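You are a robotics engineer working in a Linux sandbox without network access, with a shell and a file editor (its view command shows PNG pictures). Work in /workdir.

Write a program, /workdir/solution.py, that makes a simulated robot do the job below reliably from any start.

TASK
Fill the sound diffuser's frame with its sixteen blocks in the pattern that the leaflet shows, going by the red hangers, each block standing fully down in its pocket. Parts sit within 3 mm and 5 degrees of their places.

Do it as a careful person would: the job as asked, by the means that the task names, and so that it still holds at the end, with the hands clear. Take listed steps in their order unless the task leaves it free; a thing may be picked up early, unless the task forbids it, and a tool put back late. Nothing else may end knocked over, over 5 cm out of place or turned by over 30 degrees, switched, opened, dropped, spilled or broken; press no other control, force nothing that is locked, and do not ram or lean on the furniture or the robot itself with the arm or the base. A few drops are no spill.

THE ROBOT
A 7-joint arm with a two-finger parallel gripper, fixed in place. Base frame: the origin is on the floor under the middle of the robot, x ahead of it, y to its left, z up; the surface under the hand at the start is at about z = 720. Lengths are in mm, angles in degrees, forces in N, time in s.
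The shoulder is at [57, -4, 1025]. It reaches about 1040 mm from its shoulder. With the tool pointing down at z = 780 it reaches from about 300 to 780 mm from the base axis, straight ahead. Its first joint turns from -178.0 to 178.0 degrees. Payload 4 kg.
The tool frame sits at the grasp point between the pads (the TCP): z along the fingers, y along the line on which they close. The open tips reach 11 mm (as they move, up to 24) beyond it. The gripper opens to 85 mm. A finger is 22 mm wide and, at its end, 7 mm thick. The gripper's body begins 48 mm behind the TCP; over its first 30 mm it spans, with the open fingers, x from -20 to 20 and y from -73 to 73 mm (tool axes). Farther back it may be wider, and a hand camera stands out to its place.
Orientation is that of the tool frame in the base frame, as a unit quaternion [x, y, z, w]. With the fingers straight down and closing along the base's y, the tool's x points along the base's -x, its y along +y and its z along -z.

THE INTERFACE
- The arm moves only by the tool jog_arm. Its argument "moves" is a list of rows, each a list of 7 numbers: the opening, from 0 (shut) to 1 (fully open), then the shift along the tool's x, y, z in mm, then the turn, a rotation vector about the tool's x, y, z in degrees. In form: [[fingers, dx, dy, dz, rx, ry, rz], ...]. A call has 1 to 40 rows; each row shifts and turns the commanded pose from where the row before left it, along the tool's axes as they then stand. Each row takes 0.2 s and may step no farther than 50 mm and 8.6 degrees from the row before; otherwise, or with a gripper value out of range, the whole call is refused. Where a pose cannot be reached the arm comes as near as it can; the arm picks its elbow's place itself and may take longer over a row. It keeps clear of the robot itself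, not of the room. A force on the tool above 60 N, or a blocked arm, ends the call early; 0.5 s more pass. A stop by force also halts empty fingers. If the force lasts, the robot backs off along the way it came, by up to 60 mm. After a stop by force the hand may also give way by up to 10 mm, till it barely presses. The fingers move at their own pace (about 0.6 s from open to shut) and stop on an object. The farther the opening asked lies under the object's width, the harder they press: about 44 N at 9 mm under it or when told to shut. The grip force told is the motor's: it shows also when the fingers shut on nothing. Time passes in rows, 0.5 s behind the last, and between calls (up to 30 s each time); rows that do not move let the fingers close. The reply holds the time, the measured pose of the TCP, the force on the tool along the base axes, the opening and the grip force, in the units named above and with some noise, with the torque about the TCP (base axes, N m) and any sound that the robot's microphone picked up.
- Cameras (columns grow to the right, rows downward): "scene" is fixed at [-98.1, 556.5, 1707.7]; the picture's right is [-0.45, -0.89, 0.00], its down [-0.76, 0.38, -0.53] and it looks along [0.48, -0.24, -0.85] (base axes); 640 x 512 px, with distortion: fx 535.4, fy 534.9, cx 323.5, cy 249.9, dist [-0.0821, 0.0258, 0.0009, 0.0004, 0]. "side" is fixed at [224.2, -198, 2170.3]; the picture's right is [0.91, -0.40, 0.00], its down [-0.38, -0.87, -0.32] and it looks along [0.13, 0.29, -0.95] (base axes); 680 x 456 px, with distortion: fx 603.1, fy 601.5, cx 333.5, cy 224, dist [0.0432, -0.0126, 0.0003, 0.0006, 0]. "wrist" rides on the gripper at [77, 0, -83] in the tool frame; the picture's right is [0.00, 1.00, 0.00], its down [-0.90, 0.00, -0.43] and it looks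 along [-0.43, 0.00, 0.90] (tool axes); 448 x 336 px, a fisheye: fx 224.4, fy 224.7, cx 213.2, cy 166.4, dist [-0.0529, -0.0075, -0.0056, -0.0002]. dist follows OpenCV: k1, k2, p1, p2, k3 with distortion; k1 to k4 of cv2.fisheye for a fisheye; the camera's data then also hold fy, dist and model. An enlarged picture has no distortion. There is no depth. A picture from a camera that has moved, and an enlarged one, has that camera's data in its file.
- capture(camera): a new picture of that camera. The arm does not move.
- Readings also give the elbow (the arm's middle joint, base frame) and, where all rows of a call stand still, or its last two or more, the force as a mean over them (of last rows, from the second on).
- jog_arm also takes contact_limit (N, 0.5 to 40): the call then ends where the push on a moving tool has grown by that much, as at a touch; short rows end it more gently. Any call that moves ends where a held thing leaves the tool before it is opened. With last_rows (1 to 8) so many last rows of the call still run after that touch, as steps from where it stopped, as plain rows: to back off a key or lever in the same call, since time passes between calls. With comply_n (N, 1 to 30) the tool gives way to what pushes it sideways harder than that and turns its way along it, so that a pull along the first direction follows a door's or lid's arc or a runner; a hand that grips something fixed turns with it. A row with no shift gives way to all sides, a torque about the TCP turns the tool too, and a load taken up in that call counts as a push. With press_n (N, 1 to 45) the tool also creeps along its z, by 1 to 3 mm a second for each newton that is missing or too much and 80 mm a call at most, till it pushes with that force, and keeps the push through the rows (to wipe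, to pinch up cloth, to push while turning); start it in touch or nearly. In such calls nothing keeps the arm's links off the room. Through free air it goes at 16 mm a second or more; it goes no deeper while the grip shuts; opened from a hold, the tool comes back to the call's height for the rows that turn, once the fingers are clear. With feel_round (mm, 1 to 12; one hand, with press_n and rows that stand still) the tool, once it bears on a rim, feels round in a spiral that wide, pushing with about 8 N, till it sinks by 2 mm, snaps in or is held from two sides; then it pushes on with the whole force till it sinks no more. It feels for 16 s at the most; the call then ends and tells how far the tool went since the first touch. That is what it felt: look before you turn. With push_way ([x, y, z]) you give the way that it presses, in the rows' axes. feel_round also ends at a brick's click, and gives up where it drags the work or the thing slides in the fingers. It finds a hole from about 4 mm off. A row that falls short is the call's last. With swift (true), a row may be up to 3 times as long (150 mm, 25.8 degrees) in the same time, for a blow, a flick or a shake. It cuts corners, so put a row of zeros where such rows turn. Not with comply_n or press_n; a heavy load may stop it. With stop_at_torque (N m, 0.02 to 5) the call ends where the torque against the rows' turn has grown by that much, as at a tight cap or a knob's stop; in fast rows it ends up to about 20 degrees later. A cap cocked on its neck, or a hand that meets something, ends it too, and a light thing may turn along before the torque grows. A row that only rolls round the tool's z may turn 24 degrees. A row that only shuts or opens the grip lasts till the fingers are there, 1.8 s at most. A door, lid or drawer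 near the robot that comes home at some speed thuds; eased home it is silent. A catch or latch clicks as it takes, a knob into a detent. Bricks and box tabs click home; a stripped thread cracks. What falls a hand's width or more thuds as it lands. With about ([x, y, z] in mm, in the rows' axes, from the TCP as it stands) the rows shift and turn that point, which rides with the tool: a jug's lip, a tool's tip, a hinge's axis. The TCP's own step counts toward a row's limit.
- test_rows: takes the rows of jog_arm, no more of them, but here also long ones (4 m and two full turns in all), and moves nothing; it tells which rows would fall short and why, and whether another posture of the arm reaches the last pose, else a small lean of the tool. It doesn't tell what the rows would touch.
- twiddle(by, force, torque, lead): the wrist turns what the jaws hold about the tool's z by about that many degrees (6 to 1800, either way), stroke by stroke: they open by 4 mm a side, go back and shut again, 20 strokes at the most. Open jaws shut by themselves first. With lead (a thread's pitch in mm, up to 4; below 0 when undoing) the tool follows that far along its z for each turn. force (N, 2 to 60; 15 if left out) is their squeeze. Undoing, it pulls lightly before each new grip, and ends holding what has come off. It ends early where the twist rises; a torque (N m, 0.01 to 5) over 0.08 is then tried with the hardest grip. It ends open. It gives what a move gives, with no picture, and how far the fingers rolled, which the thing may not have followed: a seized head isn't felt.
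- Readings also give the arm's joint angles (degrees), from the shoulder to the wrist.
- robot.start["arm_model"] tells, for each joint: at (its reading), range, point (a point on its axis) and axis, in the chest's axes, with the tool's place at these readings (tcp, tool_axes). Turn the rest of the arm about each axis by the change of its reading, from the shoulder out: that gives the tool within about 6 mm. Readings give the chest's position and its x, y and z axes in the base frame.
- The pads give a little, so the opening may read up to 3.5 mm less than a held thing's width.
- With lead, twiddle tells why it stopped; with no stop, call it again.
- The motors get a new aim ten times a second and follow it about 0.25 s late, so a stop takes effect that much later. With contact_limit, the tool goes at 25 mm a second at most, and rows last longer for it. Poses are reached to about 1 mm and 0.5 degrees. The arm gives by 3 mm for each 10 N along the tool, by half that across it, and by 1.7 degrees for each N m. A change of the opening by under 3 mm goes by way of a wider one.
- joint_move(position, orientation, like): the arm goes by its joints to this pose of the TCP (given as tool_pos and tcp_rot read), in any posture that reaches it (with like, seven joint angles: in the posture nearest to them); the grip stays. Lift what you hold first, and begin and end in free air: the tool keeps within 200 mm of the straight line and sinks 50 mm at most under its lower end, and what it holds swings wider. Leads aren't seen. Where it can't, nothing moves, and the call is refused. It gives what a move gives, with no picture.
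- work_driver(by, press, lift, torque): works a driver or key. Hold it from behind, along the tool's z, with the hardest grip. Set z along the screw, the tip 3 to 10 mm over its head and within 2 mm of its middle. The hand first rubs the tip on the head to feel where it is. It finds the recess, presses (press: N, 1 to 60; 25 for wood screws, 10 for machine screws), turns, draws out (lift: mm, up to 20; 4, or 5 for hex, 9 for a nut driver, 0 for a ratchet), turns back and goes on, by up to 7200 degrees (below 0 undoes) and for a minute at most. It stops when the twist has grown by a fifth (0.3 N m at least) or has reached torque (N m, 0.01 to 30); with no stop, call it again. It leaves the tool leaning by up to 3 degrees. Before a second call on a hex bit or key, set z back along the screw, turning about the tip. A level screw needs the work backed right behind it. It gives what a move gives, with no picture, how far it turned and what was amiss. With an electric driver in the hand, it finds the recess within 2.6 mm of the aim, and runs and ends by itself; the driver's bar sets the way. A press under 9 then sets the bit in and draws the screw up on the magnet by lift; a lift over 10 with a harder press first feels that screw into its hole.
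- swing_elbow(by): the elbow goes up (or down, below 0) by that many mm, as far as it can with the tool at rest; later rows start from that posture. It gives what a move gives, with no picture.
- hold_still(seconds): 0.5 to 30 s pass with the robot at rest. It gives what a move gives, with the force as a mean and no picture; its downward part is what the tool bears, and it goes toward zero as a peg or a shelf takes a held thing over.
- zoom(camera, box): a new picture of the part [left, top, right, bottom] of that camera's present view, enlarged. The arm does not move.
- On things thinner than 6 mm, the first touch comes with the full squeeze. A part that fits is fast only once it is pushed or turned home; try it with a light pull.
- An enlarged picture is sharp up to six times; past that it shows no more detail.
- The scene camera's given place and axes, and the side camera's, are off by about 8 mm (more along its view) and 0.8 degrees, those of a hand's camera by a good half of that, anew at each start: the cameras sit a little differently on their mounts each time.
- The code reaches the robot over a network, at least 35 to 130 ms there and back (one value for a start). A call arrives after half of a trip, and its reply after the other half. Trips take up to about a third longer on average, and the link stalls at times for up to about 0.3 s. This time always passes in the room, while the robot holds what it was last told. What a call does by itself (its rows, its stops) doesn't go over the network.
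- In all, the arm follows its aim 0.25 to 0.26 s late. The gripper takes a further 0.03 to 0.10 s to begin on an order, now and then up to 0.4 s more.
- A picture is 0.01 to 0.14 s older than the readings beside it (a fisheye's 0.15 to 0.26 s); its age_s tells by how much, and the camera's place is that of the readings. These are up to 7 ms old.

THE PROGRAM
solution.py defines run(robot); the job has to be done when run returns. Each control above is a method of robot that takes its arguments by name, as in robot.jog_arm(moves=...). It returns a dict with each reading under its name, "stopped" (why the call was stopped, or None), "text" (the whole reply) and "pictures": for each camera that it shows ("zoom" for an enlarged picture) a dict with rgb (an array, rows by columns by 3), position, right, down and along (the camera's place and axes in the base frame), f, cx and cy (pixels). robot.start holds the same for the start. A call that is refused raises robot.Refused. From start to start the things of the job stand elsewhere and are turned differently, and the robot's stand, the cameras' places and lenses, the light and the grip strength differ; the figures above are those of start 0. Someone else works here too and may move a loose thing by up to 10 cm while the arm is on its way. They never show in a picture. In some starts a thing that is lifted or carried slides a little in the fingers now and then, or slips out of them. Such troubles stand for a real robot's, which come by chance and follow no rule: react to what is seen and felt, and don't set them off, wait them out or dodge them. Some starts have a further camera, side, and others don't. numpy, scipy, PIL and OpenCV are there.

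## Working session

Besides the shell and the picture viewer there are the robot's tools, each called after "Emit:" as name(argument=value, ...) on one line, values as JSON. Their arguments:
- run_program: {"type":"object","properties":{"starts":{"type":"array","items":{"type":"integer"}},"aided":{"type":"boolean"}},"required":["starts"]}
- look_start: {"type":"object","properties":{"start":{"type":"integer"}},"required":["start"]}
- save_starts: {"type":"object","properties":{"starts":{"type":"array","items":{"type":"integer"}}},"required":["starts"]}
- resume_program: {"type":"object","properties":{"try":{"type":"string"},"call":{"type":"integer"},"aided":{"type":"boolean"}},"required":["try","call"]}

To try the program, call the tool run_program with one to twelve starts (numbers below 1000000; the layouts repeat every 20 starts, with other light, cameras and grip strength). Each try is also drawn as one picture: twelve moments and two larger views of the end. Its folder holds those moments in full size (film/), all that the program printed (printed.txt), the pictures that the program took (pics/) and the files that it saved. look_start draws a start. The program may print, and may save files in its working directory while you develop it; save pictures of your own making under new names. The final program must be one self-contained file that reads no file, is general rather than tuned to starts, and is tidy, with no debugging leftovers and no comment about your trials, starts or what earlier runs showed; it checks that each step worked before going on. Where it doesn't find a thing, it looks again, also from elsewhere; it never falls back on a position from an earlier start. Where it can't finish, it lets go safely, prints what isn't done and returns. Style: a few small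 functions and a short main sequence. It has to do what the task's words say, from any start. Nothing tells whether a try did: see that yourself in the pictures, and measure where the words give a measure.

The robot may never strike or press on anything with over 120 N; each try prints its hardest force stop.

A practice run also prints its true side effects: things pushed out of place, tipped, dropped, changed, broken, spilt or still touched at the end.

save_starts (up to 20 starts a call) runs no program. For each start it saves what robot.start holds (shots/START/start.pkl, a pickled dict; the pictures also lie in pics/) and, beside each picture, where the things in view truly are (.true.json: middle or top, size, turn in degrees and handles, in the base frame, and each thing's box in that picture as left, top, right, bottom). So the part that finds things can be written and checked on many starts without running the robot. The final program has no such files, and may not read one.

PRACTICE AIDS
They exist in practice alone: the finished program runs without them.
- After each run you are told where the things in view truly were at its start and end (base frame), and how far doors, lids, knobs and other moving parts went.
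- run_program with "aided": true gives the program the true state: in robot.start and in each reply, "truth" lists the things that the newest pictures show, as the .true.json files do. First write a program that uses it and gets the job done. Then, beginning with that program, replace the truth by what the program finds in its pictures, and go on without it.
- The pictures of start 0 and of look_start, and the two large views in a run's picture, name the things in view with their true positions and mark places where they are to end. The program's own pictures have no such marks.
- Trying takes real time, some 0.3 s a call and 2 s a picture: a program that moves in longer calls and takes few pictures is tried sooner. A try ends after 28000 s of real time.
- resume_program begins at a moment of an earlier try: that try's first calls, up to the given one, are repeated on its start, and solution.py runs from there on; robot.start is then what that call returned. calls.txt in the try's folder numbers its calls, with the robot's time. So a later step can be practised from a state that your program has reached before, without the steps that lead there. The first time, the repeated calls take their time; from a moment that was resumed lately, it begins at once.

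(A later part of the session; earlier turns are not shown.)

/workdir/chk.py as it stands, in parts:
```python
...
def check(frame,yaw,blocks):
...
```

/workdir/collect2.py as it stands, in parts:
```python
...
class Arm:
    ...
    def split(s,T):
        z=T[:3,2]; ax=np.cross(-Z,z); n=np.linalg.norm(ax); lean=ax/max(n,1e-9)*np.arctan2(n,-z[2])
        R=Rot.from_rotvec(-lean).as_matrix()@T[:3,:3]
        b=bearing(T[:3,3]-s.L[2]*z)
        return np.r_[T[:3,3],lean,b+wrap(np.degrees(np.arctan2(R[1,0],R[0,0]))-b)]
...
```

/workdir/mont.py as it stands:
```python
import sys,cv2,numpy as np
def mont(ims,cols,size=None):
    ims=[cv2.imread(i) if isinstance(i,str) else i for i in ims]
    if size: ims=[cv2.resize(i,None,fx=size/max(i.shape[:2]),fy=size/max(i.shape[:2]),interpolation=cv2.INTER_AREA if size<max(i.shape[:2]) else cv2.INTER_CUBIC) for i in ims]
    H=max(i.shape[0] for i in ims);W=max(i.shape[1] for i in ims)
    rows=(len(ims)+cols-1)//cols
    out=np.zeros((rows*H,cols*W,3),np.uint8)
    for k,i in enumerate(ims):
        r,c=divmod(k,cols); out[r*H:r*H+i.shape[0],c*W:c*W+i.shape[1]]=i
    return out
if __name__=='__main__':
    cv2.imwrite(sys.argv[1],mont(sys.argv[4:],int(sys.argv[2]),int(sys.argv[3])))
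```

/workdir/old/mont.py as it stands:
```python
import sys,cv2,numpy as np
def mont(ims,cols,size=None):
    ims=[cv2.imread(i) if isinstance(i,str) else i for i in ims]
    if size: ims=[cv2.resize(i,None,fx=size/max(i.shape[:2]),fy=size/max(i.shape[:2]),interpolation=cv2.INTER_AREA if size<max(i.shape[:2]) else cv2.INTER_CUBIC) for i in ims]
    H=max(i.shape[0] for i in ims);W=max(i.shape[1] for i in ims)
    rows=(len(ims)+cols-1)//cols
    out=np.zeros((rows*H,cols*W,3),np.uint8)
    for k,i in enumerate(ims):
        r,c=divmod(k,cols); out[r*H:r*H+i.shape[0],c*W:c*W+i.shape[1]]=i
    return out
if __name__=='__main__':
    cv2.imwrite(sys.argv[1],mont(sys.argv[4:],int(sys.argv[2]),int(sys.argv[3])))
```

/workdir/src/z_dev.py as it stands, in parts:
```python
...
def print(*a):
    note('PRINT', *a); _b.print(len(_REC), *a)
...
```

Emit:
run_program(starts=[100,101,103,107,109,111,112,113,115,119,110,102])

```text
start 100: the program ran to its end; ended at 1081 s after 540 calls; force stops 0; side effects: none; picture: runs/012_start100/film.png
truly, at the start (base frame, mm): diffuser frame middle [492.0, 294.0, 736.0], turned -165.0 degrees; low diffuser block middle [600.0, -63.0, 735.0], turned -24.0 degrees; medium diffuser block middle [699.0, 112.0, 769.0], turned 48.0 degrees; short diffuser block middle [671.0, -93.0, 747.0], turned 126.0 degrees; tall diffuser block middle [832.0, 107.0, 781.0], turned 113.0 degrees; tall diffuser block middle [775.0, 138.0, 781.0], turned -43.0 degrees; short diffuser block middle [740.0, 20.0, 756.0], turned 131.0 degrees; medium diffuser block middle [721.0, 192.0, 769.0], turned -44.0 degrees; low diffuser block middle [583.0, 54.0, 741.0], turned -34.0 degrees; short diffuser block middle [194.0,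 505.0, 756.0], turned -47.0 degrees; tall diffuser block middle [432.0, 529.0, 772.0], turned 123.0 degrees; low diffuser block middle [289.0, 373.0, 735.0], turned -24.0 degrees; medium diffuser block middle [340.0, 448.0, 760.0], turned 108.0 degrees; medium diffuser block middle [424.0, 613.0, 740.0], turned -84.0 degrees; low diffuser block middle [156.0, 550.0, 744.0], turned 29.0 degrees; tall diffuser block middle [341.0, 732.0, 740.0], turned -32.0 degrees
truly, at the end (base frame, mm): diffuser frame middle [492.0, 294.0, 736.0], turned -165.0 degrees; low diffuser block middle [435.0, 244.0, 755.0], turned 15.0 degrees; medium diffuser block middle [535.0, 224.0, 780.0], turned 15.0 degrees; short diffuser block middle [491.0, 213.0, 767.0], turned 105.0 degrees; tall diffuser block middle [448.0, 201.0, 792.0], turned 105.0 degrees; tall diffuser block middle [511.0, 311.0, 792.0], turned -165.0 degrees; short diffuser block middle [411.0, 331.0, 767.0], turned -165.0 degrees; medium diffuser block middle [424.0, 287.0, 780.0], turned 16.0 degrees; low diffuser block middle [467.0, 299.0, 755.0], turned -75.0 degrees; short diffuser block middle [554.0, 323.0, 767.0], turned -74.0 degrees; tall diffuser block middle [566.0, 280.0, 792.0], turned 105.0 degrees; low diffuser block middle [577.0, 236.0, 755.0], turned -75.0 degrees; medium diffuser block middle [542.0, 367.0, 780.0], turned 105.0 degrees; medium diffuser block middle [479.0, 256.0, 780.0], turned 15.0 degrees; low diffuser block middle [498.0, 354.0, 755.0], turned -75.0 degrees; tall diffuser block middle [455.0, 342.0, 792.0], turned -165.0 degrees
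Looking again, because a cream block is not where it was seen before.
Done: all sixteen blocks stand in their pockets as the leaflet shows.

start 101: the program ran to its end; ended at 882 s after 449 calls; force stops 0; side effects: none; picture: runs/012_start101/film.png
truly, at the start (base frame, mm): diffuser frame middle [418.0, -130.0, 736.0], turned -69.0 degrees; low diffuser block middle [420.0, -453.0, 744.0], turned -16.0 degrees; medium diffuser block middle [452.0, -371.0, 769.0], turned -102.0 degrees; short diffuser block middle [308.0, -510.0, 740.0], turned -82.0 degrees; tall diffuser block middle [621.0, -495.0, 772.0], turned -82.0 degrees; tall diffuser block middle [487.0, -449.0, 781.0], turned -40.0 degrees; short diffuser block middle [470.0, -526.0, 756.0], turned -94.0 degrees; medium diffuser block middle [626.0, -414.0, 760.0], turned -90.0 degrees; low diffuser block middle [412.0, -306.0, 735.0], turned -10.0 degrees; short diffuser block middle [369.0, 220.0, 756.0], turned -24.0 degrees; tall diffuser block middle [618.0, 87.0, 772.0], turned 89.0 degrees; low diffuser block middle [372.0, 98.0, 740.0], turned 90.0 degrees; medium diffuser block middle [429.0, 46.0, 740.0], turned -111.0 degrees; medium diffuser block middle [623.0, 175.0, 760.0], turned 113.0 degrees; low diffuser block middle [513.0, 403.0, 735.0], turned 90.0 degrees; tall diffuser block middle [660.0, 289.0, 772.0], turned 130.0 degrees
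truly, at the end (base frame, mm): diffuser frame middle [418.0, -130.0, 736.0], turned -69.0 degrees; low diffuser block middle [416.0, -155.0, 755.0], turned 21.0 degrees; medium diffuser block middle [483.0, -81.0, 780.0], turned 21.0 degrees; short diffuser block middle [383.0, -71.0, 767.0], turned 21.0 degrees; tall diffuser block middle [373.0, -172.0, 792.0], turned -69.0 degrees; tall diffuser block middle [425.0, -55.0, 792.0], turned 21.0 degrees; short diffuser block middle [390.0, -214.0, 767.0], turned -69.0 degrees; medium diffuser block middle [458.0, -139.0, 780.0], turned 21.0 degrees; low diffuser block middle [467.0, -39.0, 755.0], turned 111.0 degrees; short diffuser block middle [499.0, -123.0, 767.0], turned -69.0 degrees; tall diffuser block middle [516.0, -164.0, 792.0], turned 111.0 degrees; low diffuser block middle [474.0, -181.0, 755.0], turned -159.0 degrees; medium diffuser block middle [341.0, -87.0, 780.0], turned -69.0 degrees; medium diffuser block middle [432.0, -197.0, 780.0], turned -158.0 degrees; low diffuser block middle [357.0, -130.0, 755.0], turned 111.0 degrees; tall diffuser block middle [400.0, -113.0, 792.0], turned 111.0 degrees
Done: all sixteen blocks stand in their pockets as the leaflet shows.

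start 103: the program ran to its end; ended at 1042 s after 516 calls; force stops 0; side effects: none; picture: runs/012_start103/film.png
truly, at the start (base frame, mm): diffuser frame middle [450.0, -40.0, 736.0], turned 49.0 degrees; low diffuser block middle [432.0, -380.0, 744.0], turned 97.0 degrees; medium diffuser block middle [547.0, -278.0, 769.0], turned 22.0 degrees; short diffuser block middle [440.0, -451.0, 756.0], turned 60.0 degrees; tall diffuser block middle [685.0, -439.0, 772.0], turned 163.0 degrees; tall diffuser block middle [679.0, -353.0, 772.0], turned 169.0 degrees; short diffuser block middle [563.0, -418.0, 756.0], turned -169.0 degrees; medium diffuser block middle [634.0, -191.0, 740.0], turned -6.0 degrees; low diffuser block middle [350.0, -315.0, 735.0], turned 87.0 degrees; short diffuser block middle [490.0, 315.0, 756.0], turned 139.0 degrees; tall diffuser block middle [590.0, 151.0, 772.0], turned -149.0 degrees; low diffuser block middle [395.0, 211.0, 740.0], turned 81.0 degrees; medium diffuser block middle [503.0, 159.0, 740.0], turned 164.0 degrees; medium diffuser block middle [581.0, 300.0, 769.0], turned -6.0 degrees; low diffuser block middle [460.0, 416.0, 744.0], turned 143.0 degrees; tall diffuser block middle [745.0, 378.0, 772.0], turned 37.0 degrees
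truly, at the end (base frame, mm): diffuser frame middle [450.0, -40.0, 736.0], turned 49.0 degrees; low diffuser block middle [470.0, 33.0, 755.0], turned -131.0 degrees; medium diffuser block middle [448.0, -128.0, 780.0], turned 49.0 degrees; short diffuser block middle [414.0, -98.0, 767.0], turned 49.0 degrees; tall diffuser block middle [435.0, 62.0, 792.0], turned -41.0 degrees; tall diffuser block middle [444.0, -65.0, 792.0], turned 49.0 degrees; short diffuser block middle [406.0, 29.0, 767.0], turned -41.0 degrees; medium diffuser block middle [377.0, -5.0, 780.0], turned 49.0 degrees; low diffuser block middle [473.0, -30.0, 755.0], turned 49.0 degrees; short diffuser block middle [537.0, -26.0, 767.0], turned 49.0 degrees; tall diffuser block middle [507.0, -60.0, 792.0], turned 139.0 degrees; low diffuser block middle [478.0, -94.0, 755.0], turned -41.0 degrees; medium diffuser block middle [440.0, -1.0, 780.0], turned -41.0 degrees; medium diffuser block middle [503.0, 4.0, 780.0], turned -41.0 degrees; low diffuser block middle [346.0, -39.0, 755.0], turned 138.0 degrees; tall diffuser block middle [381.0, -68.0, 792.0], turned -41.0 degrees
Looking again, because a block has slipped out of the fingers.
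Done: all sixteen blocks stand in their pockets as the leaflet shows.

start 107: the program ran to its end; ended at 864 s after 426 calls; force stops 0; side effects: none; picture: runs/012_start107/film.png
truly, at the start (base frame, mm): diffuser frame middle [418.0, -25.0, 736.0], turned 42.0 degrees; low diffuser block middle [433.0, -362.0, 744.0], turned -100.0 degrees; medium diffuser block middle [476.0, -294.0, 769.0], turned -42.0 degrees; short diffuser block middle [402.0, -439.0, 756.0], turned -28.0 degrees; tall diffuser block middle [708.0, -460.0, 772.0], turned -21.0 degrees; tall diffuser block middle [666.0, -308.0, 772.0], turned -7.0 degrees; short diffuser block middle [520.0, -400.0, 756.0], turned 33.0 degrees; medium diffuser block middle [701.0, -245.0, 760.0], turned -18.0 degrees; low diffuser block middle [417.0, -239.0, 741.0], turned -100.0 degrees; short diffuser block middle [438.0, 334.0, 756.0], turned 106.0 degrees; tall diffuser block middle [643.0, 142.0, 740.0], turned 19.0 degrees; low diffuser block middle [461.0, 160.0, 735.0], turned 85.0 degrees; medium diffuser block middle [533.0, 171.0, 760.0], turned -151.0 degrees; medium diffuser block middle [591.0, 300.0, 769.0], turned -89.0 degrees; low diffuser block middle [422.0, 406.0, 744.0], turned -123.0 degrees; tall diffuser block middle [687.0, 402.0, 740.0], turned -86.0 degrees
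truly, at the end (base frame, mm): diffuser frame middle [418.0, -25.0, 736.0], turned 42.0 degrees; low diffuser block middle [442.0, -18.0, 755.0], turned 42.0 degrees; medium diffuser block middle [476.0, 12.0, 780.0], turned -48.0 degrees; short diffuser block middle [376.0, -78.0, 767.0], turned -48.0 degrees; tall diffuser block middle [346.0, -45.0, 792.0], turned -138.0 degrees; tall diffuser block middle [473.0, -52.0, 792.0], turned -48.0 degrees; short diffuser block middle [379.0, -15.0, 767.0], turned 132.0 degrees; medium diffuser block middle [349.0, 19.0, 780.0], turned 132.0 degrees; low diffuser block middle [446.0, 45.0, 755.0], turned -48.0 degrees; short diffuser block middle [506.0, -22.0, 767.0], turned 133.0 degrees; tall diffuser block middle [416.0, 79.0, 792.0], turned -48.0 degrees; low diffuser block middle [439.0, -82.0, 755.0], turned 42.0 degrees; medium diffuser block middle [407.0, -112.0, 780.0], turned 132.0 degrees; medium diffuser block middle [412.0, 15.0, 780.0], turned -48.0 degrees; low diffuser block middle [316.0, -12.0, 755.0], turned -138.0 degrees; tall diffuser block middle [410.0, -48.0, 792.0], turned -48.0 degrees
Done: all sixteen blocks stand in their pockets as the leaflet shows.

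start 109: the program ran to its end; ended at 988 s after 495 calls; force stops 0; side effects: none; picture: runs/012_start109/film.png
truly, at the start (base frame, mm): diffuser frame middle [407.0, -57.0, 736.0], turned 75.0 degrees; low diffuser block middle [301.0, -397.0, 735.0], turned 148.0 degrees; medium diffuser block middle [466.0, -310.0, 769.0], turned -6.0 degrees; short diffuser block middle [399.0, -403.0, 756.0], turned 143.0 degrees; tall diffuser block middle [495.0, -437.0, 781.0], turned -26.0 degrees; tall diffuser block middle [546.0, -342.0, 781.0], turned -83.0 degrees; short diffuser block middle [572.0, -541.0, 747.0], turned -117.0 degrees; medium diffuser block middle [540.0, -266.0, 769.0], turned -84.0 degrees; low diffuser block middle [334.0, -306.0, 739.0], turned -75.0 degrees; short diffuser block middle [394.0, 267.0, 756.0], turned -84.0 degrees; tall diffuser block middle [647.0, 204.0, 740.0], turned 169.0 degrees; low diffuser block middle [352.0, 198.0, 741.0], turned 102.0 degrees; medium diffuser block middle [493.0, 241.0, 769.0], turned 49.0 degrees; medium diffuser block middle [546.0, 320.0, 769.0], turned -85.0 degrees; low diffuser block middle [374.0, 402.0, 744.0], turned 137.0 degrees; tall diffuser block middle [618.0, 352.0, 772.0], turned 57.0 degrees
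truly, at the end (base frame, mm): diffuser frame middle [407.0, -57.0, 736.0], turned 75.0 degrees; low diffuser block middle [392.0, 17.0, 755.0], turned 165.0 degrees; medium diffuser block middle [435.0, 5.0, 780.0], turned -14.0 degrees; short diffuser block middle [401.0, -125.0, 767.0], turned 165.0 degrees; tall diffuser block middle [413.0, -82.0, 792.0], turned -15.0 degrees; tall diffuser block middle [468.0, -50.0, 792.0], turned -104.0 degrees; short diffuser block middle [337.0, -16.0, 767.0], turned -15.0 degrees; medium diffuser block middle [380.0, -27.0, 780.0], turned -15.0 degrees; low diffuser block middle [424.0, -38.0, 755.0], turned -15.0 degrees; short diffuser block middle [479.0, -7.0, 767.0], turned -105.0 degrees; tall diffuser block middle [348.0, 28.0, 792.0], turned 75.0 degrees; low diffuser block middle [456.0, -94.0, 755.0], turned 165.0 degrees; medium diffuser block middle [444.0, -137.0, 780.0], turned -14.0 degrees; medium diffuser block middle [326.0, -59.0, 780.0], turned -104.0 degrees; low diffuser block middle [313.0, -103.0, 755.0], turned 75.0 degrees; tall diffuser block middle [357.0, -114.0, 792.0], turned -14.0 degrees
Looking again, because a orange block is not where it was seen before.
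Done: all sixteen blocks stand in their pockets as the leaflet shows.

start 111: the program ran to its end; ended at 1302 s after 612 calls; force stops 0; side effects: none; picture: runs/012_start111/film.png
truly, at the start (base frame, mm): diffuser frame middle [511.0, -71.0, 736.0], turned 82.0 degrees; low diffuser block middle [369.0, -418.0, 735.0], turned -95.0 degrees; medium diffuser block middle [525.0, -284.0, 760.0], turned 123.0 degrees; short diffuser block middle [421.0, -490.0, 756.0], turned -55.0 degrees; tall diffuser block middle [596.0, -526.0, 781.0], turned -91.0 degrees; tall diffuser block middle [584.0, -459.0, 781.0], turned 157.0 degrees; short diffuser block middle [492.0, -501.0, 756.0], turned 50.0 degrees; medium diffuser block middle [641.0, -297.0, 760.0], turned 55.0 degrees; low diffuser block middle [347.0, -216.0, 735.0], turned 3.0 degrees; short diffuser block middle [458.0, 221.0, 756.0], turned -100.0 degrees; tall diffuser block middle [667.0, 92.0, 772.0], turned -167.0 degrees; low diffuser block middle [470.0, 120.0, 744.0], turned -66.0 degrees; medium diffuser block middle [536.0, 129.0, 769.0], turned -168.0 degrees; medium diffuser block middle [670.0, 179.0, 760.0], turned -8.0 degrees; low diffuser block middle [457.0, 325.0, 744.0], turned 129.0 degrees; tall diffuser block middle [625.0, 263.0, 781.0], turned -11.0 degrees
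truly, at the end (base frame, mm): diffuser frame middle [511.0, -71.0, 736.0], turned 82.0 degrees; low diffuser block middle [487.0, 0.0, 755.0], turned -7.0 degrees; medium diffuser block middle [481.0, -44.0, 780.0], turned 172.0 degrees; short diffuser block middle [514.0, -139.0, 767.0], turned -8.0 degrees; tall diffuser block middle [470.0, -133.0, 792.0], turned 82.0 degrees; tall diffuser block middle [443.0, 6.0, 792.0], turned -7.0 degrees; short diffuser block middle [475.0, -89.0, 767.0], turned 173.0 degrees; medium diffuser block middle [532.0, -6.0, 780.0], turned -8.0 degrees; low diffuser block middle [565.0, -101.0, 755.0], turned -7.0 degrees; short diffuser block middle [577.0, -12.0, 767.0], turned -97.0 degrees; tall diffuser block middle [571.0, -56.0, 792.0], turned 173.0 degrees; low diffuser block middle [526.0, -50.0, 755.0], turned -98.0 degrees; medium diffuser block middle [559.0, -145.0, 780.0], turned 172.0 degrees; medium diffuser block middle [431.0, -83.0, 780.0], turned -98.0 degrees; low diffuser block middle [425.0, -127.0, 755.0], turned 82.0 degrees; tall diffuser block middle [520.0, -95.0, 792.0], turned -8.0 degrees
Looking again, because a cream block is not where it was seen before.
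Looking again, because a block has slipped out of the fingers.
Looking again, because a block has slipped out of the fingers.
Looking again, because a block has slipped out of the fingers.
Done: all sixteen blocks stand in their pockets as the leaflet shows.

start 112: the program ran to its end; ended at 859 s after 432 calls; force stops 0; side effects: none; picture: runs/012_start112/film.png
truly, at the start (base frame, mm): diffuser frame middle [485.0, -39.0, 736.0], turned -99.0 degrees; low diffuser block middle [349.0, -354.0, 735.0], turned -66.0 degrees; medium diffuser block middle [558.0, -221.0, 740.0], turned 9.0 degrees; short diffuser block middle [350.0, -456.0, 747.0], turned 40.0 degrees; tall diffuser block middle [633.0, -565.0, 772.0], turned 36.0 degrees; tall diffuser block middle [608.0, -439.0, 781.0], turned -16.0 degrees; short diffuser block middle [520.0, -476.0, 756.0], turned -94.0 degrees; medium diffuser block middle [627.0, -298.0, 769.0], turned -118.0 degrees; low diffuser block middle [466.0, -210.0, 735.0], turned 142.0 degrees; short diffuser block middle [312.0, 158.0, 747.0], turned 72.0 degrees; tall diffuser block middle [570.0, 193.0, 781.0], turned 169.0 degrees; low diffuser block middle [436.0, 121.0, 735.0], turned 63.0 degrees; medium diffuser block middle [524.0, 134.0, 760.0], turned -99.0 degrees; medium diffuser block middle [546.0, 263.0, 769.0], turned -106.0 degrees; low diffuser block middle [395.0, 356.0, 740.0], turned -31.0 degrees; tall diffuser block middle [601.0, 449.0, 740.0], turned 85.0 degrees
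truly, at the end (base frame, mm): diffuser frame middle [485.0, -39.0, 736.0], turned -99.0 degrees; low diffuser block middle [508.0, -111.0, 755.0], turned -9.0 degrees; medium diffuser block middle [440.0, 37.0, 780.0], turned 171.0 degrees; short diffuser block middle [522.0, -22.0, 767.0], turned 81.0 degrees; tall diffuser block middle [426.0, -52.0, 792.0], turned 81.0 degrees; tall diffuser block middle [528.0, 23.0, 792.0], turned -9.0 degrees; short diffuser block middle [419.0, -96.0, 767.0], turned -99.0 degrees; medium diffuser block middle [463.0, -104.0, 780.0], turned -99.0 degrees; low diffuser block middle [470.0, -59.0, 755.0], turned 172.0 degrees; short diffuser block middle [559.0, -73.0, 767.0], turned -9.0 degrees; tall diffuser block middle [552.0, -118.0, 792.0], turned 171.0 degrees; low diffuser block middle [573.0, 16.0, 755.0], turned -9.0 degrees; medium diffuser block middle [566.0, -29.0, 780.0], turned 171.0 degrees; medium diffuser block middle [515.0, -66.0, 780.0], turned 171.0 degrees; low diffuser block middle [433.0, -8.0, 755.0], turned -98.0 degrees; tall diffuser block middle [478.0, -15.0, 792.0], turned -9.0 degrees
Looking again, because the arm fell short.
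Done: all sixteen blocks stand in their pockets as the leaflet shows.

start 113: the program ran to its end; ended at 955 s after 449 calls; force stops 0; side effects: none; picture: runs/012_start113/film.png
truly, at the start (base frame, mm): diffuser frame middle [497.0, -6.0, 736.0], turned 90.0 degrees; low diffuser block middle [450.0, -298.0, 744.0], turned 78.0 degrees; medium diffuser block middle [540.0, -178.0, 760.0], turned 81.0 degrees; short diffuser block middle [328.0, -311.0, 747.0], turned -158.0 degrees; tall diffuser block middle [596.0, -426.0, 781.0], turned -91.0 degrees; tall diffuser block middle [596.0, -350.0, 781.0], turned -88.0 degrees; short diffuser block middle [528.0, -381.0, 756.0], turned 110.0 degrees; medium diffuser block middle [610.0, -195.0, 760.0], turned -112.0 degrees; low diffuser block middle [351.0, -233.0, 735.0], turned -101.0 degrees; short diffuser block middle [390.0, 327.0, 752.0], turned 108.0 degrees; tall diffuser block middle [679.0, 298.0, 748.0], turned -69.0 degrees; low diffuser block middle [492.0, 144.0, 735.0], turned -162.0 degrees; medium diffuser block middle [497.0, 247.0, 769.0], turned -142.0 degrees; medium diffuser block middle [556.0, 336.0, 769.0], turned -101.0 degrees; low diffuser block middle [365.0, 399.0, 735.0], turned 12.0 degrees; tall diffuser block middle [545.0, 511.0, 772.0], turned 52.0 degrees
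truly, at the end (base frame, mm): diffuser frame middle [497.0, -6.0, 736.0], turned 90.0 degrees; low diffuser block middle [463.0, 62.0, 755.0], turned 90.0 degrees; medium diffuser block middle [509.0, 62.0, 780.0], turned 89.0 degrees; short diffuser block middle [554.0, 62.0, 767.0], turned -90.0 degrees; tall diffuser block middle [508.0, -28.0, 792.0], turned -91.0 degrees; tall diffuser block middle [553.0, 17.0, 792.0], turned 0.0 degrees; short diffuser block middle [463.0, -28.0, 767.0], turned 89.0 degrees; medium diffuser block middle [464.0, 17.0, 780.0], turned -91.0 degrees; low diffuser block middle [553.0, -29.0, 755.0], turned -1.0 degrees; short diffuser block middle [508.0, -73.0, 767.0], turned -1.0 degrees; tall diffuser block middle [419.0, 63.0, 792.0], turned 180.0 degrees; low diffuser block middle [508.0, 17.0, 755.0], turned -90.0 degrees; medium diffuser block middle [553.0, -73.0, 780.0], turned 180.0 degrees; medium diffuser block middle [418.0, -27.0, 780.0], turned 180.0 degrees; low diffuser block middle [417.0, -73.0, 755.0], turned -91.0 degrees; tall diffuser block middle [463.0, -72.0, 792.0], turned -1.0 degrees
Looking again, because the arm fell short.
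Looking again, because a orange block is not where it was seen before.
Done: all sixteen blocks stand in their pockets as the leaflet shows.

start 115: the program ran to its end; ended at 871 s after 444 calls; force stops 0; side effects: none; picture: runs/012_start115/film.png
truly, at the start (base frame, mm): diffuser frame middle [379.0, 318.0, 736.0], turned -173.0 degrees; low diffuser block middle [609.0, 92.0, 744.0], turned -89.0 degrees; medium diffuser block middle [620.0, 246.0, 769.0], turned 49.0 degrees; short diffuser block middle [656.0, -19.0, 752.0], turned 108.0 degrees; tall diffuser block middle [915.0, 242.0, 772.0], turned 31.0 degrees; tall diffuser block middle [712.0, 232.0, 781.0], turned 35.0 degrees; short diffuser block middle [721.0, 78.0, 756.0], turned 43.0 degrees; medium diffuser block middle [671.0, 328.0, 764.0], turned 20.0 degrees; low diffuser block middle [498.0, 123.0, 740.0], turned 175.0 degrees; short diffuser block middle [136.0, 527.0, 756.0], turned -71.0 degrees; tall diffuser block middle [362.0, 573.0, 740.0], turned -128.0 degrees; low diffuser block middle [192.0, 420.0, 735.0], turned 179.0 degrees; medium diffuser block middle [245.0, 469.0, 760.0], turned 174.0 degrees; medium diffuser block middle [258.0, 654.0, 769.0], turned 76.0 degrees; low diffuser block middle [47.0, 546.0, 735.0], turned 33.0 degrees; tall diffuser block middle [189.0, 726.0, 781.0], turned -114.0 degrees
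truly, at the end (base frame, mm): diffuser frame middle [379.0, 318.0, 736.0], turned -173.0 degrees; low diffuser block middle [316.0, 277.0, 755.0], turned -83.0 degrees; medium diffuser block middle [411.0, 243.0, 780.0], turned 7.0 degrees; short diffuser block middle [406.0, 288.0, 767.0], turned 97.0 degrees; tall diffuser block middle [322.0, 232.0, 792.0], turned 98.0 degrees; tall diffuser block middle [450.0, 294.0, 792.0], turned 7.0 degrees; short diffuser block middle [366.0, 238.0, 767.0], turned 8.0 degrees; medium diffuser block middle [361.0, 283.0, 780.0], turned -83.0 degrees; low diffuser block middle [394.0, 377.0, 755.0], turned -173.0 degrees; short diffuser block middle [445.0, 338.0, 767.0], turned -173.0 degrees; tall diffuser block middle [400.0, 333.0, 792.0], turned -173.0 degrees; low diffuser block middle [456.0, 249.0, 755.0], turned 97.0 degrees; medium diffuser block middle [439.0, 383.0, 780.0], turned 97.0 degrees; medium diffuser block middle [310.0, 321.0, 780.0], turned 97.0 degrees; low diffuser block middle [355.0, 327.0, 755.0], turned -83.0 degrees; tall diffuser block middle [350.0, 371.0, 792.0], turned -82.0 degrees
Done: all sixteen blocks stand in their pockets as the leaflet shows.

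start 119: the program ran to its end; ended at 1622 s after 778 calls; force stops 0; side effects: none; picture: runs/012_start119/film.png
truly, at the start (base frame, mm): diffuser frame middle [390.0, -119.0, 736.0], turned -98.0 degrees; low diffuser block middle [375.0, -424.0, 744.0], turned -52.0 degrees; medium diffuser block middle [438.0, -384.0, 769.0], turned -173.0 degrees; short diffuser block middle [405.0, -579.0, 752.0], turned 78.0 degrees; tall diffuser block middle [519.0, -669.0, 772.0], turned -117.0 degrees; tall diffuser block middle [662.0, -448.0, 740.0], turned 138.0 degrees; short diffuser block middle [470.0, -526.0, 756.0], turned -94.0 degrees; medium diffuser block middle [610.0, -404.0, 760.0], turned 15.0 degrees; low diffuser block middle [374.0, -319.0, 739.0], turned -166.0 degrees; short diffuser block middle [377.0, 156.0, 756.0], turned 173.0 degrees; tall diffuser block middle [491.0, 33.0, 740.0], turned -152.0 degrees; low diffuser block middle [278.0, 37.0, 735.0], turned 17.0 degrees; medium diffuser block middle [403.0, 42.0, 760.0], turned 83.0 degrees; medium diffuser block middle [570.0, 214.0, 769.0], turned -155.0 degrees; low diffuser block middle [376.0, 239.0, 744.0], turned -131.0 degrees; tall diffuser block middle [526.0, 310.0, 781.0], turned -99.0 degrees
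truly, at the end (base frame, mm): diffuser frame middle [390.0, -119.0, 736.0], turned -98.0 degrees; low diffuser block middle [375.0, -139.0, 755.0], turned -98.0 degrees; medium diffuser block middle [471.0, -107.0, 780.0], turned -98.0 degrees; short diffuser block middle [325.0, -178.0, 767.0], turned 83.0 degrees; tall diffuser block middle [381.0, -95.0, 792.0], turned 173.0 degrees; tall diffuser block middle [331.0, -133.0, 792.0], turned -8.0 degrees; short diffuser block middle [426.0, -100.0, 767.0], turned -8.0 degrees; medium diffuser block middle [343.0, -44.0, 780.0], turned 82.0 degrees; low diffuser block middle [477.0, -62.0, 755.0], turned -8.0 degrees; short diffuser block middle [465.0, -151.0, 767.0], turned 172.0 degrees; tall diffuser block middle [432.0, -56.0, 792.0], turned -98.0 degrees; low diffuser block middle [337.0, -89.0, 755.0], turned -8.0 degrees; medium diffuser block middle [370.0, -184.0, 780.0], turned 82.0 degrees; medium diffuser block middle [420.0, -145.0, 780.0], turned 172.0 degrees; low diffuser block middle [414.0, -190.0, 755.0], turned 173.0 degrees; tall diffuser block middle [459.0, -196.0, 792.0], turned -98.0 degrees
Looking again, because the pictures of the frame do not agree.
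Looking again, because the pictures of the frame do not agree.
Looking again, because the fingers did not close on the block's sides.
Looking again, because a block has slipped out of the fingers.
Looking again, because a block has slipped out of the fingers.
Done: all sixteen blocks stand in their pockets as the leaflet shows.

start 110: the program ran to its end; ended at 1310 s after 618 calls; force stops 0; side effects: none; picture: runs/012_start110/film.png
truly, at the start (base frame, mm): diffuser frame middle [448.0, -102.0, 736.0], turned 21.0 degrees; low diffuser block middle [434.0, -496.0, 744.0], turned -94.0 degrees; medium diffuser block middle [503.0, -454.0, 769.0], turned 0.0 degrees; short diffuser block middle [411.0, -558.0, 756.0], turned 48.0 degrees; tall diffuser block middle [537.0, -585.0, 781.0], turned -68.0 degrees; tall diffuser block middle [586.0, -493.0, 781.0], turned -87.0 degrees; short diffuser block middle [520.0, -513.0, 756.0], turned 109.0 degrees; medium diffuser block middle [622.0, -345.0, 760.0], turned -8.0 degrees; low diffuser block middle [438.0, -289.0, 735.0], turned 159.0 degrees; short diffuser block middle [486.0, 126.0, 756.0], turned 71.0 degrees; tall diffuser block middle [667.0, 71.0, 772.0], turned 34.0 degrees; low diffuser block middle [414.0, 110.0, 744.0], turned 74.0 degrees; medium diffuser block middle [551.0, 72.0, 769.0], turned -90.0 degrees; medium diffuser block middle [709.0, 166.0, 760.0], turned -51.0 degrees; low diffuser block middle [475.0, 366.0, 735.0], turned -131.0 degrees; tall diffuser block middle [774.0, 245.0, 772.0], turned 175.0 degrees
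truly, at the end (base frame, mm): diffuser frame middle [448.0, -102.0, 736.0], turned 21.0 degrees; low diffuser block middle [356.0, -53.0, 755.0], turned 21.0 degrees; medium diffuser block middle [514.0, -88.0, 780.0], turned 21.0 degrees; short diffuser block middle [415.0, -79.0, 767.0], turned 112.0 degrees; tall diffuser block middle [431.0, -120.0, 792.0], turned 21.0 degrees; tall diffuser block middle [483.0, -4.0, 792.0], turned -159.0 degrees; short diffuser block middle [389.0, -137.0, 767.0], turned -159.0 degrees; medium diffuser block middle [456.0, -62.0, 780.0], turned 21.0 degrees; low diffuser block middle [473.0, -105.0, 755.0], turned -159.0 degrees; short diffuser block middle [531.0, -130.0, 767.0], turned 111.0 degrees; tall diffuser block middle [489.0, -146.0, 792.0], turned 21.0 degrees; low diffuser block middle [499.0, -46.0, 755.0], turned 111.0 degrees; medium diffuser block middle [398.0, -37.0, 780.0], turned -69.0 degrees; medium diffuser block middle [406.0, -179.0, 780.0], turned -159.0 degrees; low diffuser block middle [447.0, -163.0, 755.0], turned -159.0 degrees; tall diffuser block middle [373.0, -94.0, 792.0], turned -69.0 degrees
Looking again, because a block has slipped out of the fingers.
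Looking again, because a block has slipped out of the fingers.
Done: all sixteen blocks stand in their pockets as the leaflet shows.

start 102: the program ran to its end; ended at 1064 s after 519 calls; force stops 0; side effects: none; picture: runs/012_start102/film.png
truly, at the start (base frame, mm): diffuser frame middle [417.0, 368.0, 736.0], turned 139.0 degrees; low diffuser block middle [571.0, 93.0, 744.0], turned -90.0 degrees; medium diffuser block middle [574.0, 211.0, 769.0], turned 50.0 degrees; short diffuser block middle [740.0, 3.0, 747.0], turned 105.0 degrees; tall diffuser block middle [774.0, 129.0, 781.0], turned -153.0 degrees; tall diffuser block middle [767.0, 284.0, 740.0], turned 50.0 degrees; short diffuser block middle [680.0, 139.0, 756.0], turned 93.0 degrees; medium diffuser block middle [585.0, 330.0, 740.0], turned -53.0 degrees; low diffuser block middle [490.0, 140.0, 740.0], turned 54.0 degrees; short diffuser block middle [133.0, 539.0, 756.0], turned 79.0 degrees; tall diffuser block middle [298.0, 654.0, 781.0], turned 46.0 degrees; low diffuser block middle [241.0, 522.0, 741.0], turned 153.0 degrees; medium diffuser block middle [328.0, 541.0, 760.0], turned 163.0 degrees; medium diffuser block middle [285.0, 734.0, 760.0], turned 135.0 degrees; low diffuser block middle [106.0, 688.0, 744.0], turned 136.0 degrees; tall diffuser block middle [217.0, 805.0, 772.0], turned -87.0 degrees
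truly, at the end (base frame, mm): diffuser frame middle [417.0, 368.0, 736.0], turned 139.0 degrees; low diffuser block middle [344.0, 387.0, 755.0], turned -41.0 degrees; medium diffuser block middle [505.0, 367.0, 780.0], turned 50.0 degrees; short diffuser block middle [349.0, 323.0, 767.0], turned 139.0 degrees; tall diffuser block middle [442.0, 362.0, 792.0], turned -41.0 degrees; tall diffuser block middle [447.0, 299.0, 792.0], turned -41.0 degrees; short diffuser block middle [476.0, 333.0, 767.0], turned 139.0 degrees; medium diffuser block middle [378.0, 357.0, 780.0], turned -40.0 degrees; low diffuser block middle [471.0, 396.0, 755.0], turned 140.0 degrees; short diffuser block middle [403.0, 455.0, 767.0], turned 49.0 degrees; tall diffuser block middle [437.0, 426.0, 792.0], turned 49.0 degrees; low diffuser block middle [408.0, 391.0, 755.0], turned 139.0 degrees; medium diffuser block middle [373.0, 421.0, 780.0], turned 140.0 degrees; medium diffuser block middle [383.0, 294.0, 780.0], turned 49.0 degrees; low diffuser block middle [417.0, 264.0, 755.0], turned 139.0 degrees; tall diffuser block middle [315.0, 352.0, 792.0], turned 139.0 degrees
Looking again, because the fingers did not close on the block's sides.
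Done: all sixteen blocks stand in their pockets as the leaflet shows.
```

```bash
cd /workdir; cat > chk2.py <<'EOF'
from chk import check
import sys
ORDER='ctobbotcobcttcb'; Z=dict(c=755,o=767,t=780,b=792)
for line in sys.stdin:
    if not line.strip(): continue
    v=[float(x) for x in line.replace(';',' ').split()]
    s,fx,fy,yaw=v[:4]; r=v[4:]; assert len(r)==60,(s,len(r))
    print(int(s),*check([fx,fy],yaw,[(k,r[4*i:4*i+3],r[4*i+3]) for i,k in enumerate(ORDER)]))
EOF
python chk2.py <<'EOF'
100 492 294 -165; 435 244 755 15; 535 224 780 15; 491 213 767 105; 448 201 792 105; 511 311 792 -165; 411 331 767 -165; 424 287 780 16; 467 299 755 -75; 554 323 767 -74; 566 280 792 105; 577 236 755 -75; 542 367 780 105; 479 256 780 15; 498 354 755 -75; 455 342 792 -165
101 418 -130 -69; 416 -155 755 21; 483 -81 780 21; 383 -71 767 21; 373 -172 792 -69; 425 -55 792 21; 390 -214 767 -69; 458 -139 780 21; 467 -39 755 111; 499 -123 767 -69; 516 -164 792 111; 474 -181 755 -159; 341 -87 780 -69; 432 -197 780 -158; 357 -130 755 111; 400 -113 792 111
103 450 -40 49; 470 33 755 -131; 448 -128 780 49; 414 -98 767 49; 435 62 792 -41; 444 -65 792 49; 406 29 767 -41; 377 -5 780 49; 473 -30 755 49; 537 -26 767 49; 507 -60 792 139; 478 -94 755 -41; 440 -1 780 -41; 503 4 780 -41; 346 -39 755 138; 381 -68 792 -41
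107 418 -25 42; 442 -18 755 42; 476 12 780 -48; 376 -78 767 -48; 346 -45 792 -138; 473 -52 792 -48; 379 -15 767 132; 349 19 780 132; 446 45 755 -48; 506 -22 767 133; 416 79 792 -48; 439 -82 755 42; 407 -112 780 132; 412 15 780 -48; 316 -12 755 -138; 410 -48 792 -48
109 407 -57 75; 392 17 755 165; 435 5 780 -14; 401 -125 767 165; 413 -82 792 -15; 468 -50 792 -104; 337 -16 767 -15; 380 -27 780 -15; 424 -38 755 -15; 479 -7 767 -105; 348 28 792 75; 456 -94 755 165; 444 -137 780 -14; 326 -59 780 -104; 313 -103 755 75; 357 -114 792 -14
111 511 -71 82; 487 0 755 -7; 481 -44 780 172; 514 -139 767 -8; 470 -133 792 82; 443 6 792 -7; 475 -89 767 173; 532 -6 780 -8; 565 -101 755 -7; 577 -12 767 -97; 571 -56 792 173; 526 -50 755 -98; 559 -145 780 172; 431 -83 780 -98; 425 -127 755 82; 520 -95 792 -8
112 485 -39 -99; 508 -111 755 -9; 440 37 780 171; 522 -22 767 81; 426 -52 792 81; 528 23 792 -9; 419 -96 767 -99; 463 -104 780 -99; 470 -59 755 172; 559 -73 767 -9; 552 -118 792 171; 573 16 755 -9; 566 -29 780 171; 515 -66 780 171; 433 -8 755 -98; 478 -15 792 -9
113 497 -6 90; 463 62 755 90; 509 62 780 89; 554 62 767 -90; 508 -28 792 -91; 553 17 792 0; 463 -28 767 89; 464 17 780 -91; 553 -29 755 -1; 508 -73 767 -1; 419 63 792 180; 508 17 755 -90; 553 -73 780 180; 418 -27 780 180; 417 -73 755 -91; 463 -72 792 -1
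115 379 318 -173; 316 277 755 -83; 411 243 780 7; 406 288 767 97; 322 232 792 98; 450 294 792 7; 366 238 767 8; 361 283 780 -83; 394 377 755 -173; 445 338 767 -173; 400 333 792 -173; 456 249 755 97; 439 383 780 97; 310 321 780 97; 355 327 755 -83; 350 371 792 -82
119 390 -119 -98; 375 -139 755 -98; 471 -107 780 -98; 325 -178 767 83; 381 -95 792 173; 331 -133 792 -8; 426 -100 767 -8; 343 -44 780 82; 477 -62 755 -8; 465 -151 767 172; 432 -56 792 -98; 337 -89 755 -8; 370 -184 780 82; 420 -145 780 172; 414 -190 755 173; 459 -196 792 -98
110 448 -102 21; 356 -53 755 21; 514 -88 780 21; 415 -79 767 112; 431 -120 792 21; 483 -4 792 -159; 389 -137 767 -159; 456 -62 780 21; 473 -105 755 -159; 531 -130 767 111; 489 -146 792 21; 499 -46 755 111; 398 -37 780 -69; 406 -179 780 -159; 447 -163 755 -159; 373 -94 792 -69
102 417 368 139; 344 387 755 -41; 505 367 780 50; 349 323 767 139; 442 362 792 -41; 447 299 792 -41; 476 333 767 139; 378 357 780 -40; 471 396 755 140; 403 455 767 49; 437 426 792 49; 408 391 755 139; 373 421 780 140; 383 294 780 49; 417 264 755 139; 315 352 792 139
EOF
ls runs/012_start119 runs/012_start119/pics | head -50; head -40 runs/012_start119/calls.txt | cut -c1-200; echo; head -16 runs/012_start112/calls.txt | cut -c1-250; echo;  head -16 runs/012_start113/calls.txt | cut -c1-250
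```

```text
100 15 listed, worst 1.2 mm, unlisted cells ['o'] OK
101 15 listed, worst 1.0 mm, unlisted cells ['o'] OK
103 15 listed, worst 1.1 mm, unlisted cells ['o'] OK
107 15 listed, worst 1.4 mm, unlisted cells ['o'] OK
109 15 listed, worst 1.3 mm, unlisted cells ['o'] OK
111 15 listed, worst 1.6 mm, unlisted cells ['o'] OK
112 15 listed, worst 0.9 mm, unlisted cells ['o'] OK
113 15 listed, worst 1.6 mm, unlisted cells ['o'] OK
115 15 listed, worst 1.0 mm, unlisted cells ['o'] OK
119 15 listed, worst 1.4 mm, unlisted cells ['o'] OK
110 15 listed, worst 1.3 mm, unlisted cells ['o'] OK
102 15 listed, worst 1.2 mm, unlisted cells ['o'] OK
runs/012_start119:
calls.txt
film
film.png
pics
printed.txt
solution.py

runs/012_start119/pics:
000_scene.json
000_scene.png
000_side.json
000_side.png
000_wrist.json
000_wrist.png
001_scene.json
001_scene.png
006_wrist.json
006_wrist.png
008_wrist.json
008_wrist.png
011_wrist.json
011_wrist.png
013_wrist.json
013_wrist.png
015_wrist.json
015_wrist.png
018_wrist.json
018_wrist.png
020_wrist.json
020_wrist.png
022_wrist.json
022_wrist.png
025_wrist.json
025_wrist.png
027_wrist.json
027_wrist.png
031_zoom.json
031_zoom.png
034_zoom.json
034_zoom.png
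036_zoom.json
036_zoom.png
039_zoom.json
039_zoom.png
044_wrist.json
044_wrist.png
047_wrist.json
047_wrist.png
049_wrist.json
1 0.1 s capture
2 1.6 s jog_arm
3 9.8 s joint_move
4 12.9 s jog_arm
5 12.9 s capture
6 14.4 s joint_move
7 14.4 s capture
8 16.1 s joint_move
9 16.2 s capture
10 17.8 s joint_move
11 17.9 s capture
12 19.6 s joint_move
13 19.6 s capture
14 21.3 s joint_move
15 21.3 s capture
16 23.7 s joint_move
17 23.7 s capture
18 25.8 s joint_move
19 25.9 s capture
20 27.9 s joint_move
21 27.9 s capture
22 30.0 s joint_move
23 30.1 s capture
24 43.2 s jog_arm
25 44.6 s jog_arm
26 44.7 s zoom
27 49.1 s jog_arm
28 49.1 s zoom
29 53.7 s jog_arm
30 53.8 s zoom
31 58.3 s jog_arm
32 58.3 s zoom
33 61.6 s jog_arm
34 62.5 s swing_elbow
35 68.6 s jog_arm
36 68.7 s capture
37 73.8 s joint_move
38 73.8 s capture
39 75.5 s joint_move
40 75.6 s capture

1 0.1 s capture
2 2.0 s jog_arm
3 10.5 s joint_move
4 14.4 s jog_arm
5 14.5 s capture
6 16.3 s jog_arm
7 17.7 s jog_arm
8 19.7 s jog_arm
9 19.9 s capture
10 21.6 s joint_move
11 21.7 s capture
12 23.5 s joint_move
13 23.6 s capture
14 25.4 s joint_move
15 25.5 s capture
16 27.3 s joint_move

1 0.1 s capture
2 2.1 s jog_arm
3 9.7 s joint_move
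4 12.9 s jog_arm
5 13.0 s capture
6 14.5 s jog_arm
7 15.9 s jog_arm
8 18.1 s jog_arm
9 18.2 s capture
10 19.8 s joint_move
11 19.8 s capture
12 21.6 s joint_move
13 21.7 s capture
14 23.4 s joint_move
15 23.5 s capture
16 25.2 s joint_move
```

```bash
cd /workdir; ls runs/012_start119/pics/*.png | sed -n 1,60p | xargs -n1 basename | tr '\n' ' '; cat runs/012_start119/pics/031_zoom.json; echo; cat runs/012_start119/pics/006_wrist.json; python - <<'EOF'
import glob,cv2
from mont import mont
fs=sorted(glob.glob('runs/012_start119/pics/*_zoom.png'))[:12]
cv2.imwrite('pics/t50.png',mont([cv2.resize(cv2.imread(f),(380,330)) for f in fs],4))
EOF
```

```text
000_scene.png 000_side.png 000_wrist.png 001_scene.png 006_wrist.png 008_wrist.png 011_wrist.png 013_wrist.png 015_wrist.png 018_wrist.png 020_wrist.png 022_wrist.png 025_wrist.png 027_wrist.png 031_zoom.png 034_zoom.png 036_zoom.png 039_zoom.png 044_wrist.png 047_wrist.png 049_wrist.png 051_wrist.png 054_wrist.png 056_wrist.png 058_wrist.png 061_wrist.png 063_wrist.png 065_wrist.png 069_zoom.png 072_zoom.png 074_zoom.png 077_zoom.png 082_wrist.png 084_wrist.png 086_wrist.png 089_wrist.png 091_wrist.png 093_wrist.png 095_wrist.png 098_wrist.png 100_wrist.png 102_wrist.png 106_zoom.png 108_zoom.png 111_zoom.png 113_zoom.png 116_zoom.png 118_zoom.png 123_zoom.png 131_wrist.png 132_zoom.png 144_zoom.png 148_zoom.png 156_wrist.png 157_zoom.png 165_zoom.png 169_zoom.png 178_wrist.png 179_zoom.png 188_zoom.png {"position": [311.5, -61.9, 1004.2], "right": [-0.5039, 0.8638, 0.0017], "down": [0.7815, 0.455, 0.4269], "along": [0.368, 0.2165, -0.9043], "f": 173.0, "cx": 370.8, "cy": 370.8, "age_s": 0.213}
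{"position": [215.7, -318.5, 1159.2], "right": [-0.8967, -0.4426, -0.0004], "down": [-0.4353, 0.8817, 0.1823], "along": [-0.0803, 0.1636, -0.9832], "f": 224.4, "cx": 213.2, "cy": 166.4, "fy": 224.7, "dist": [-0.0529, -0.0075, -0.0056, -0.0002], "model": "fisheye", "age_s": 0.212}
```

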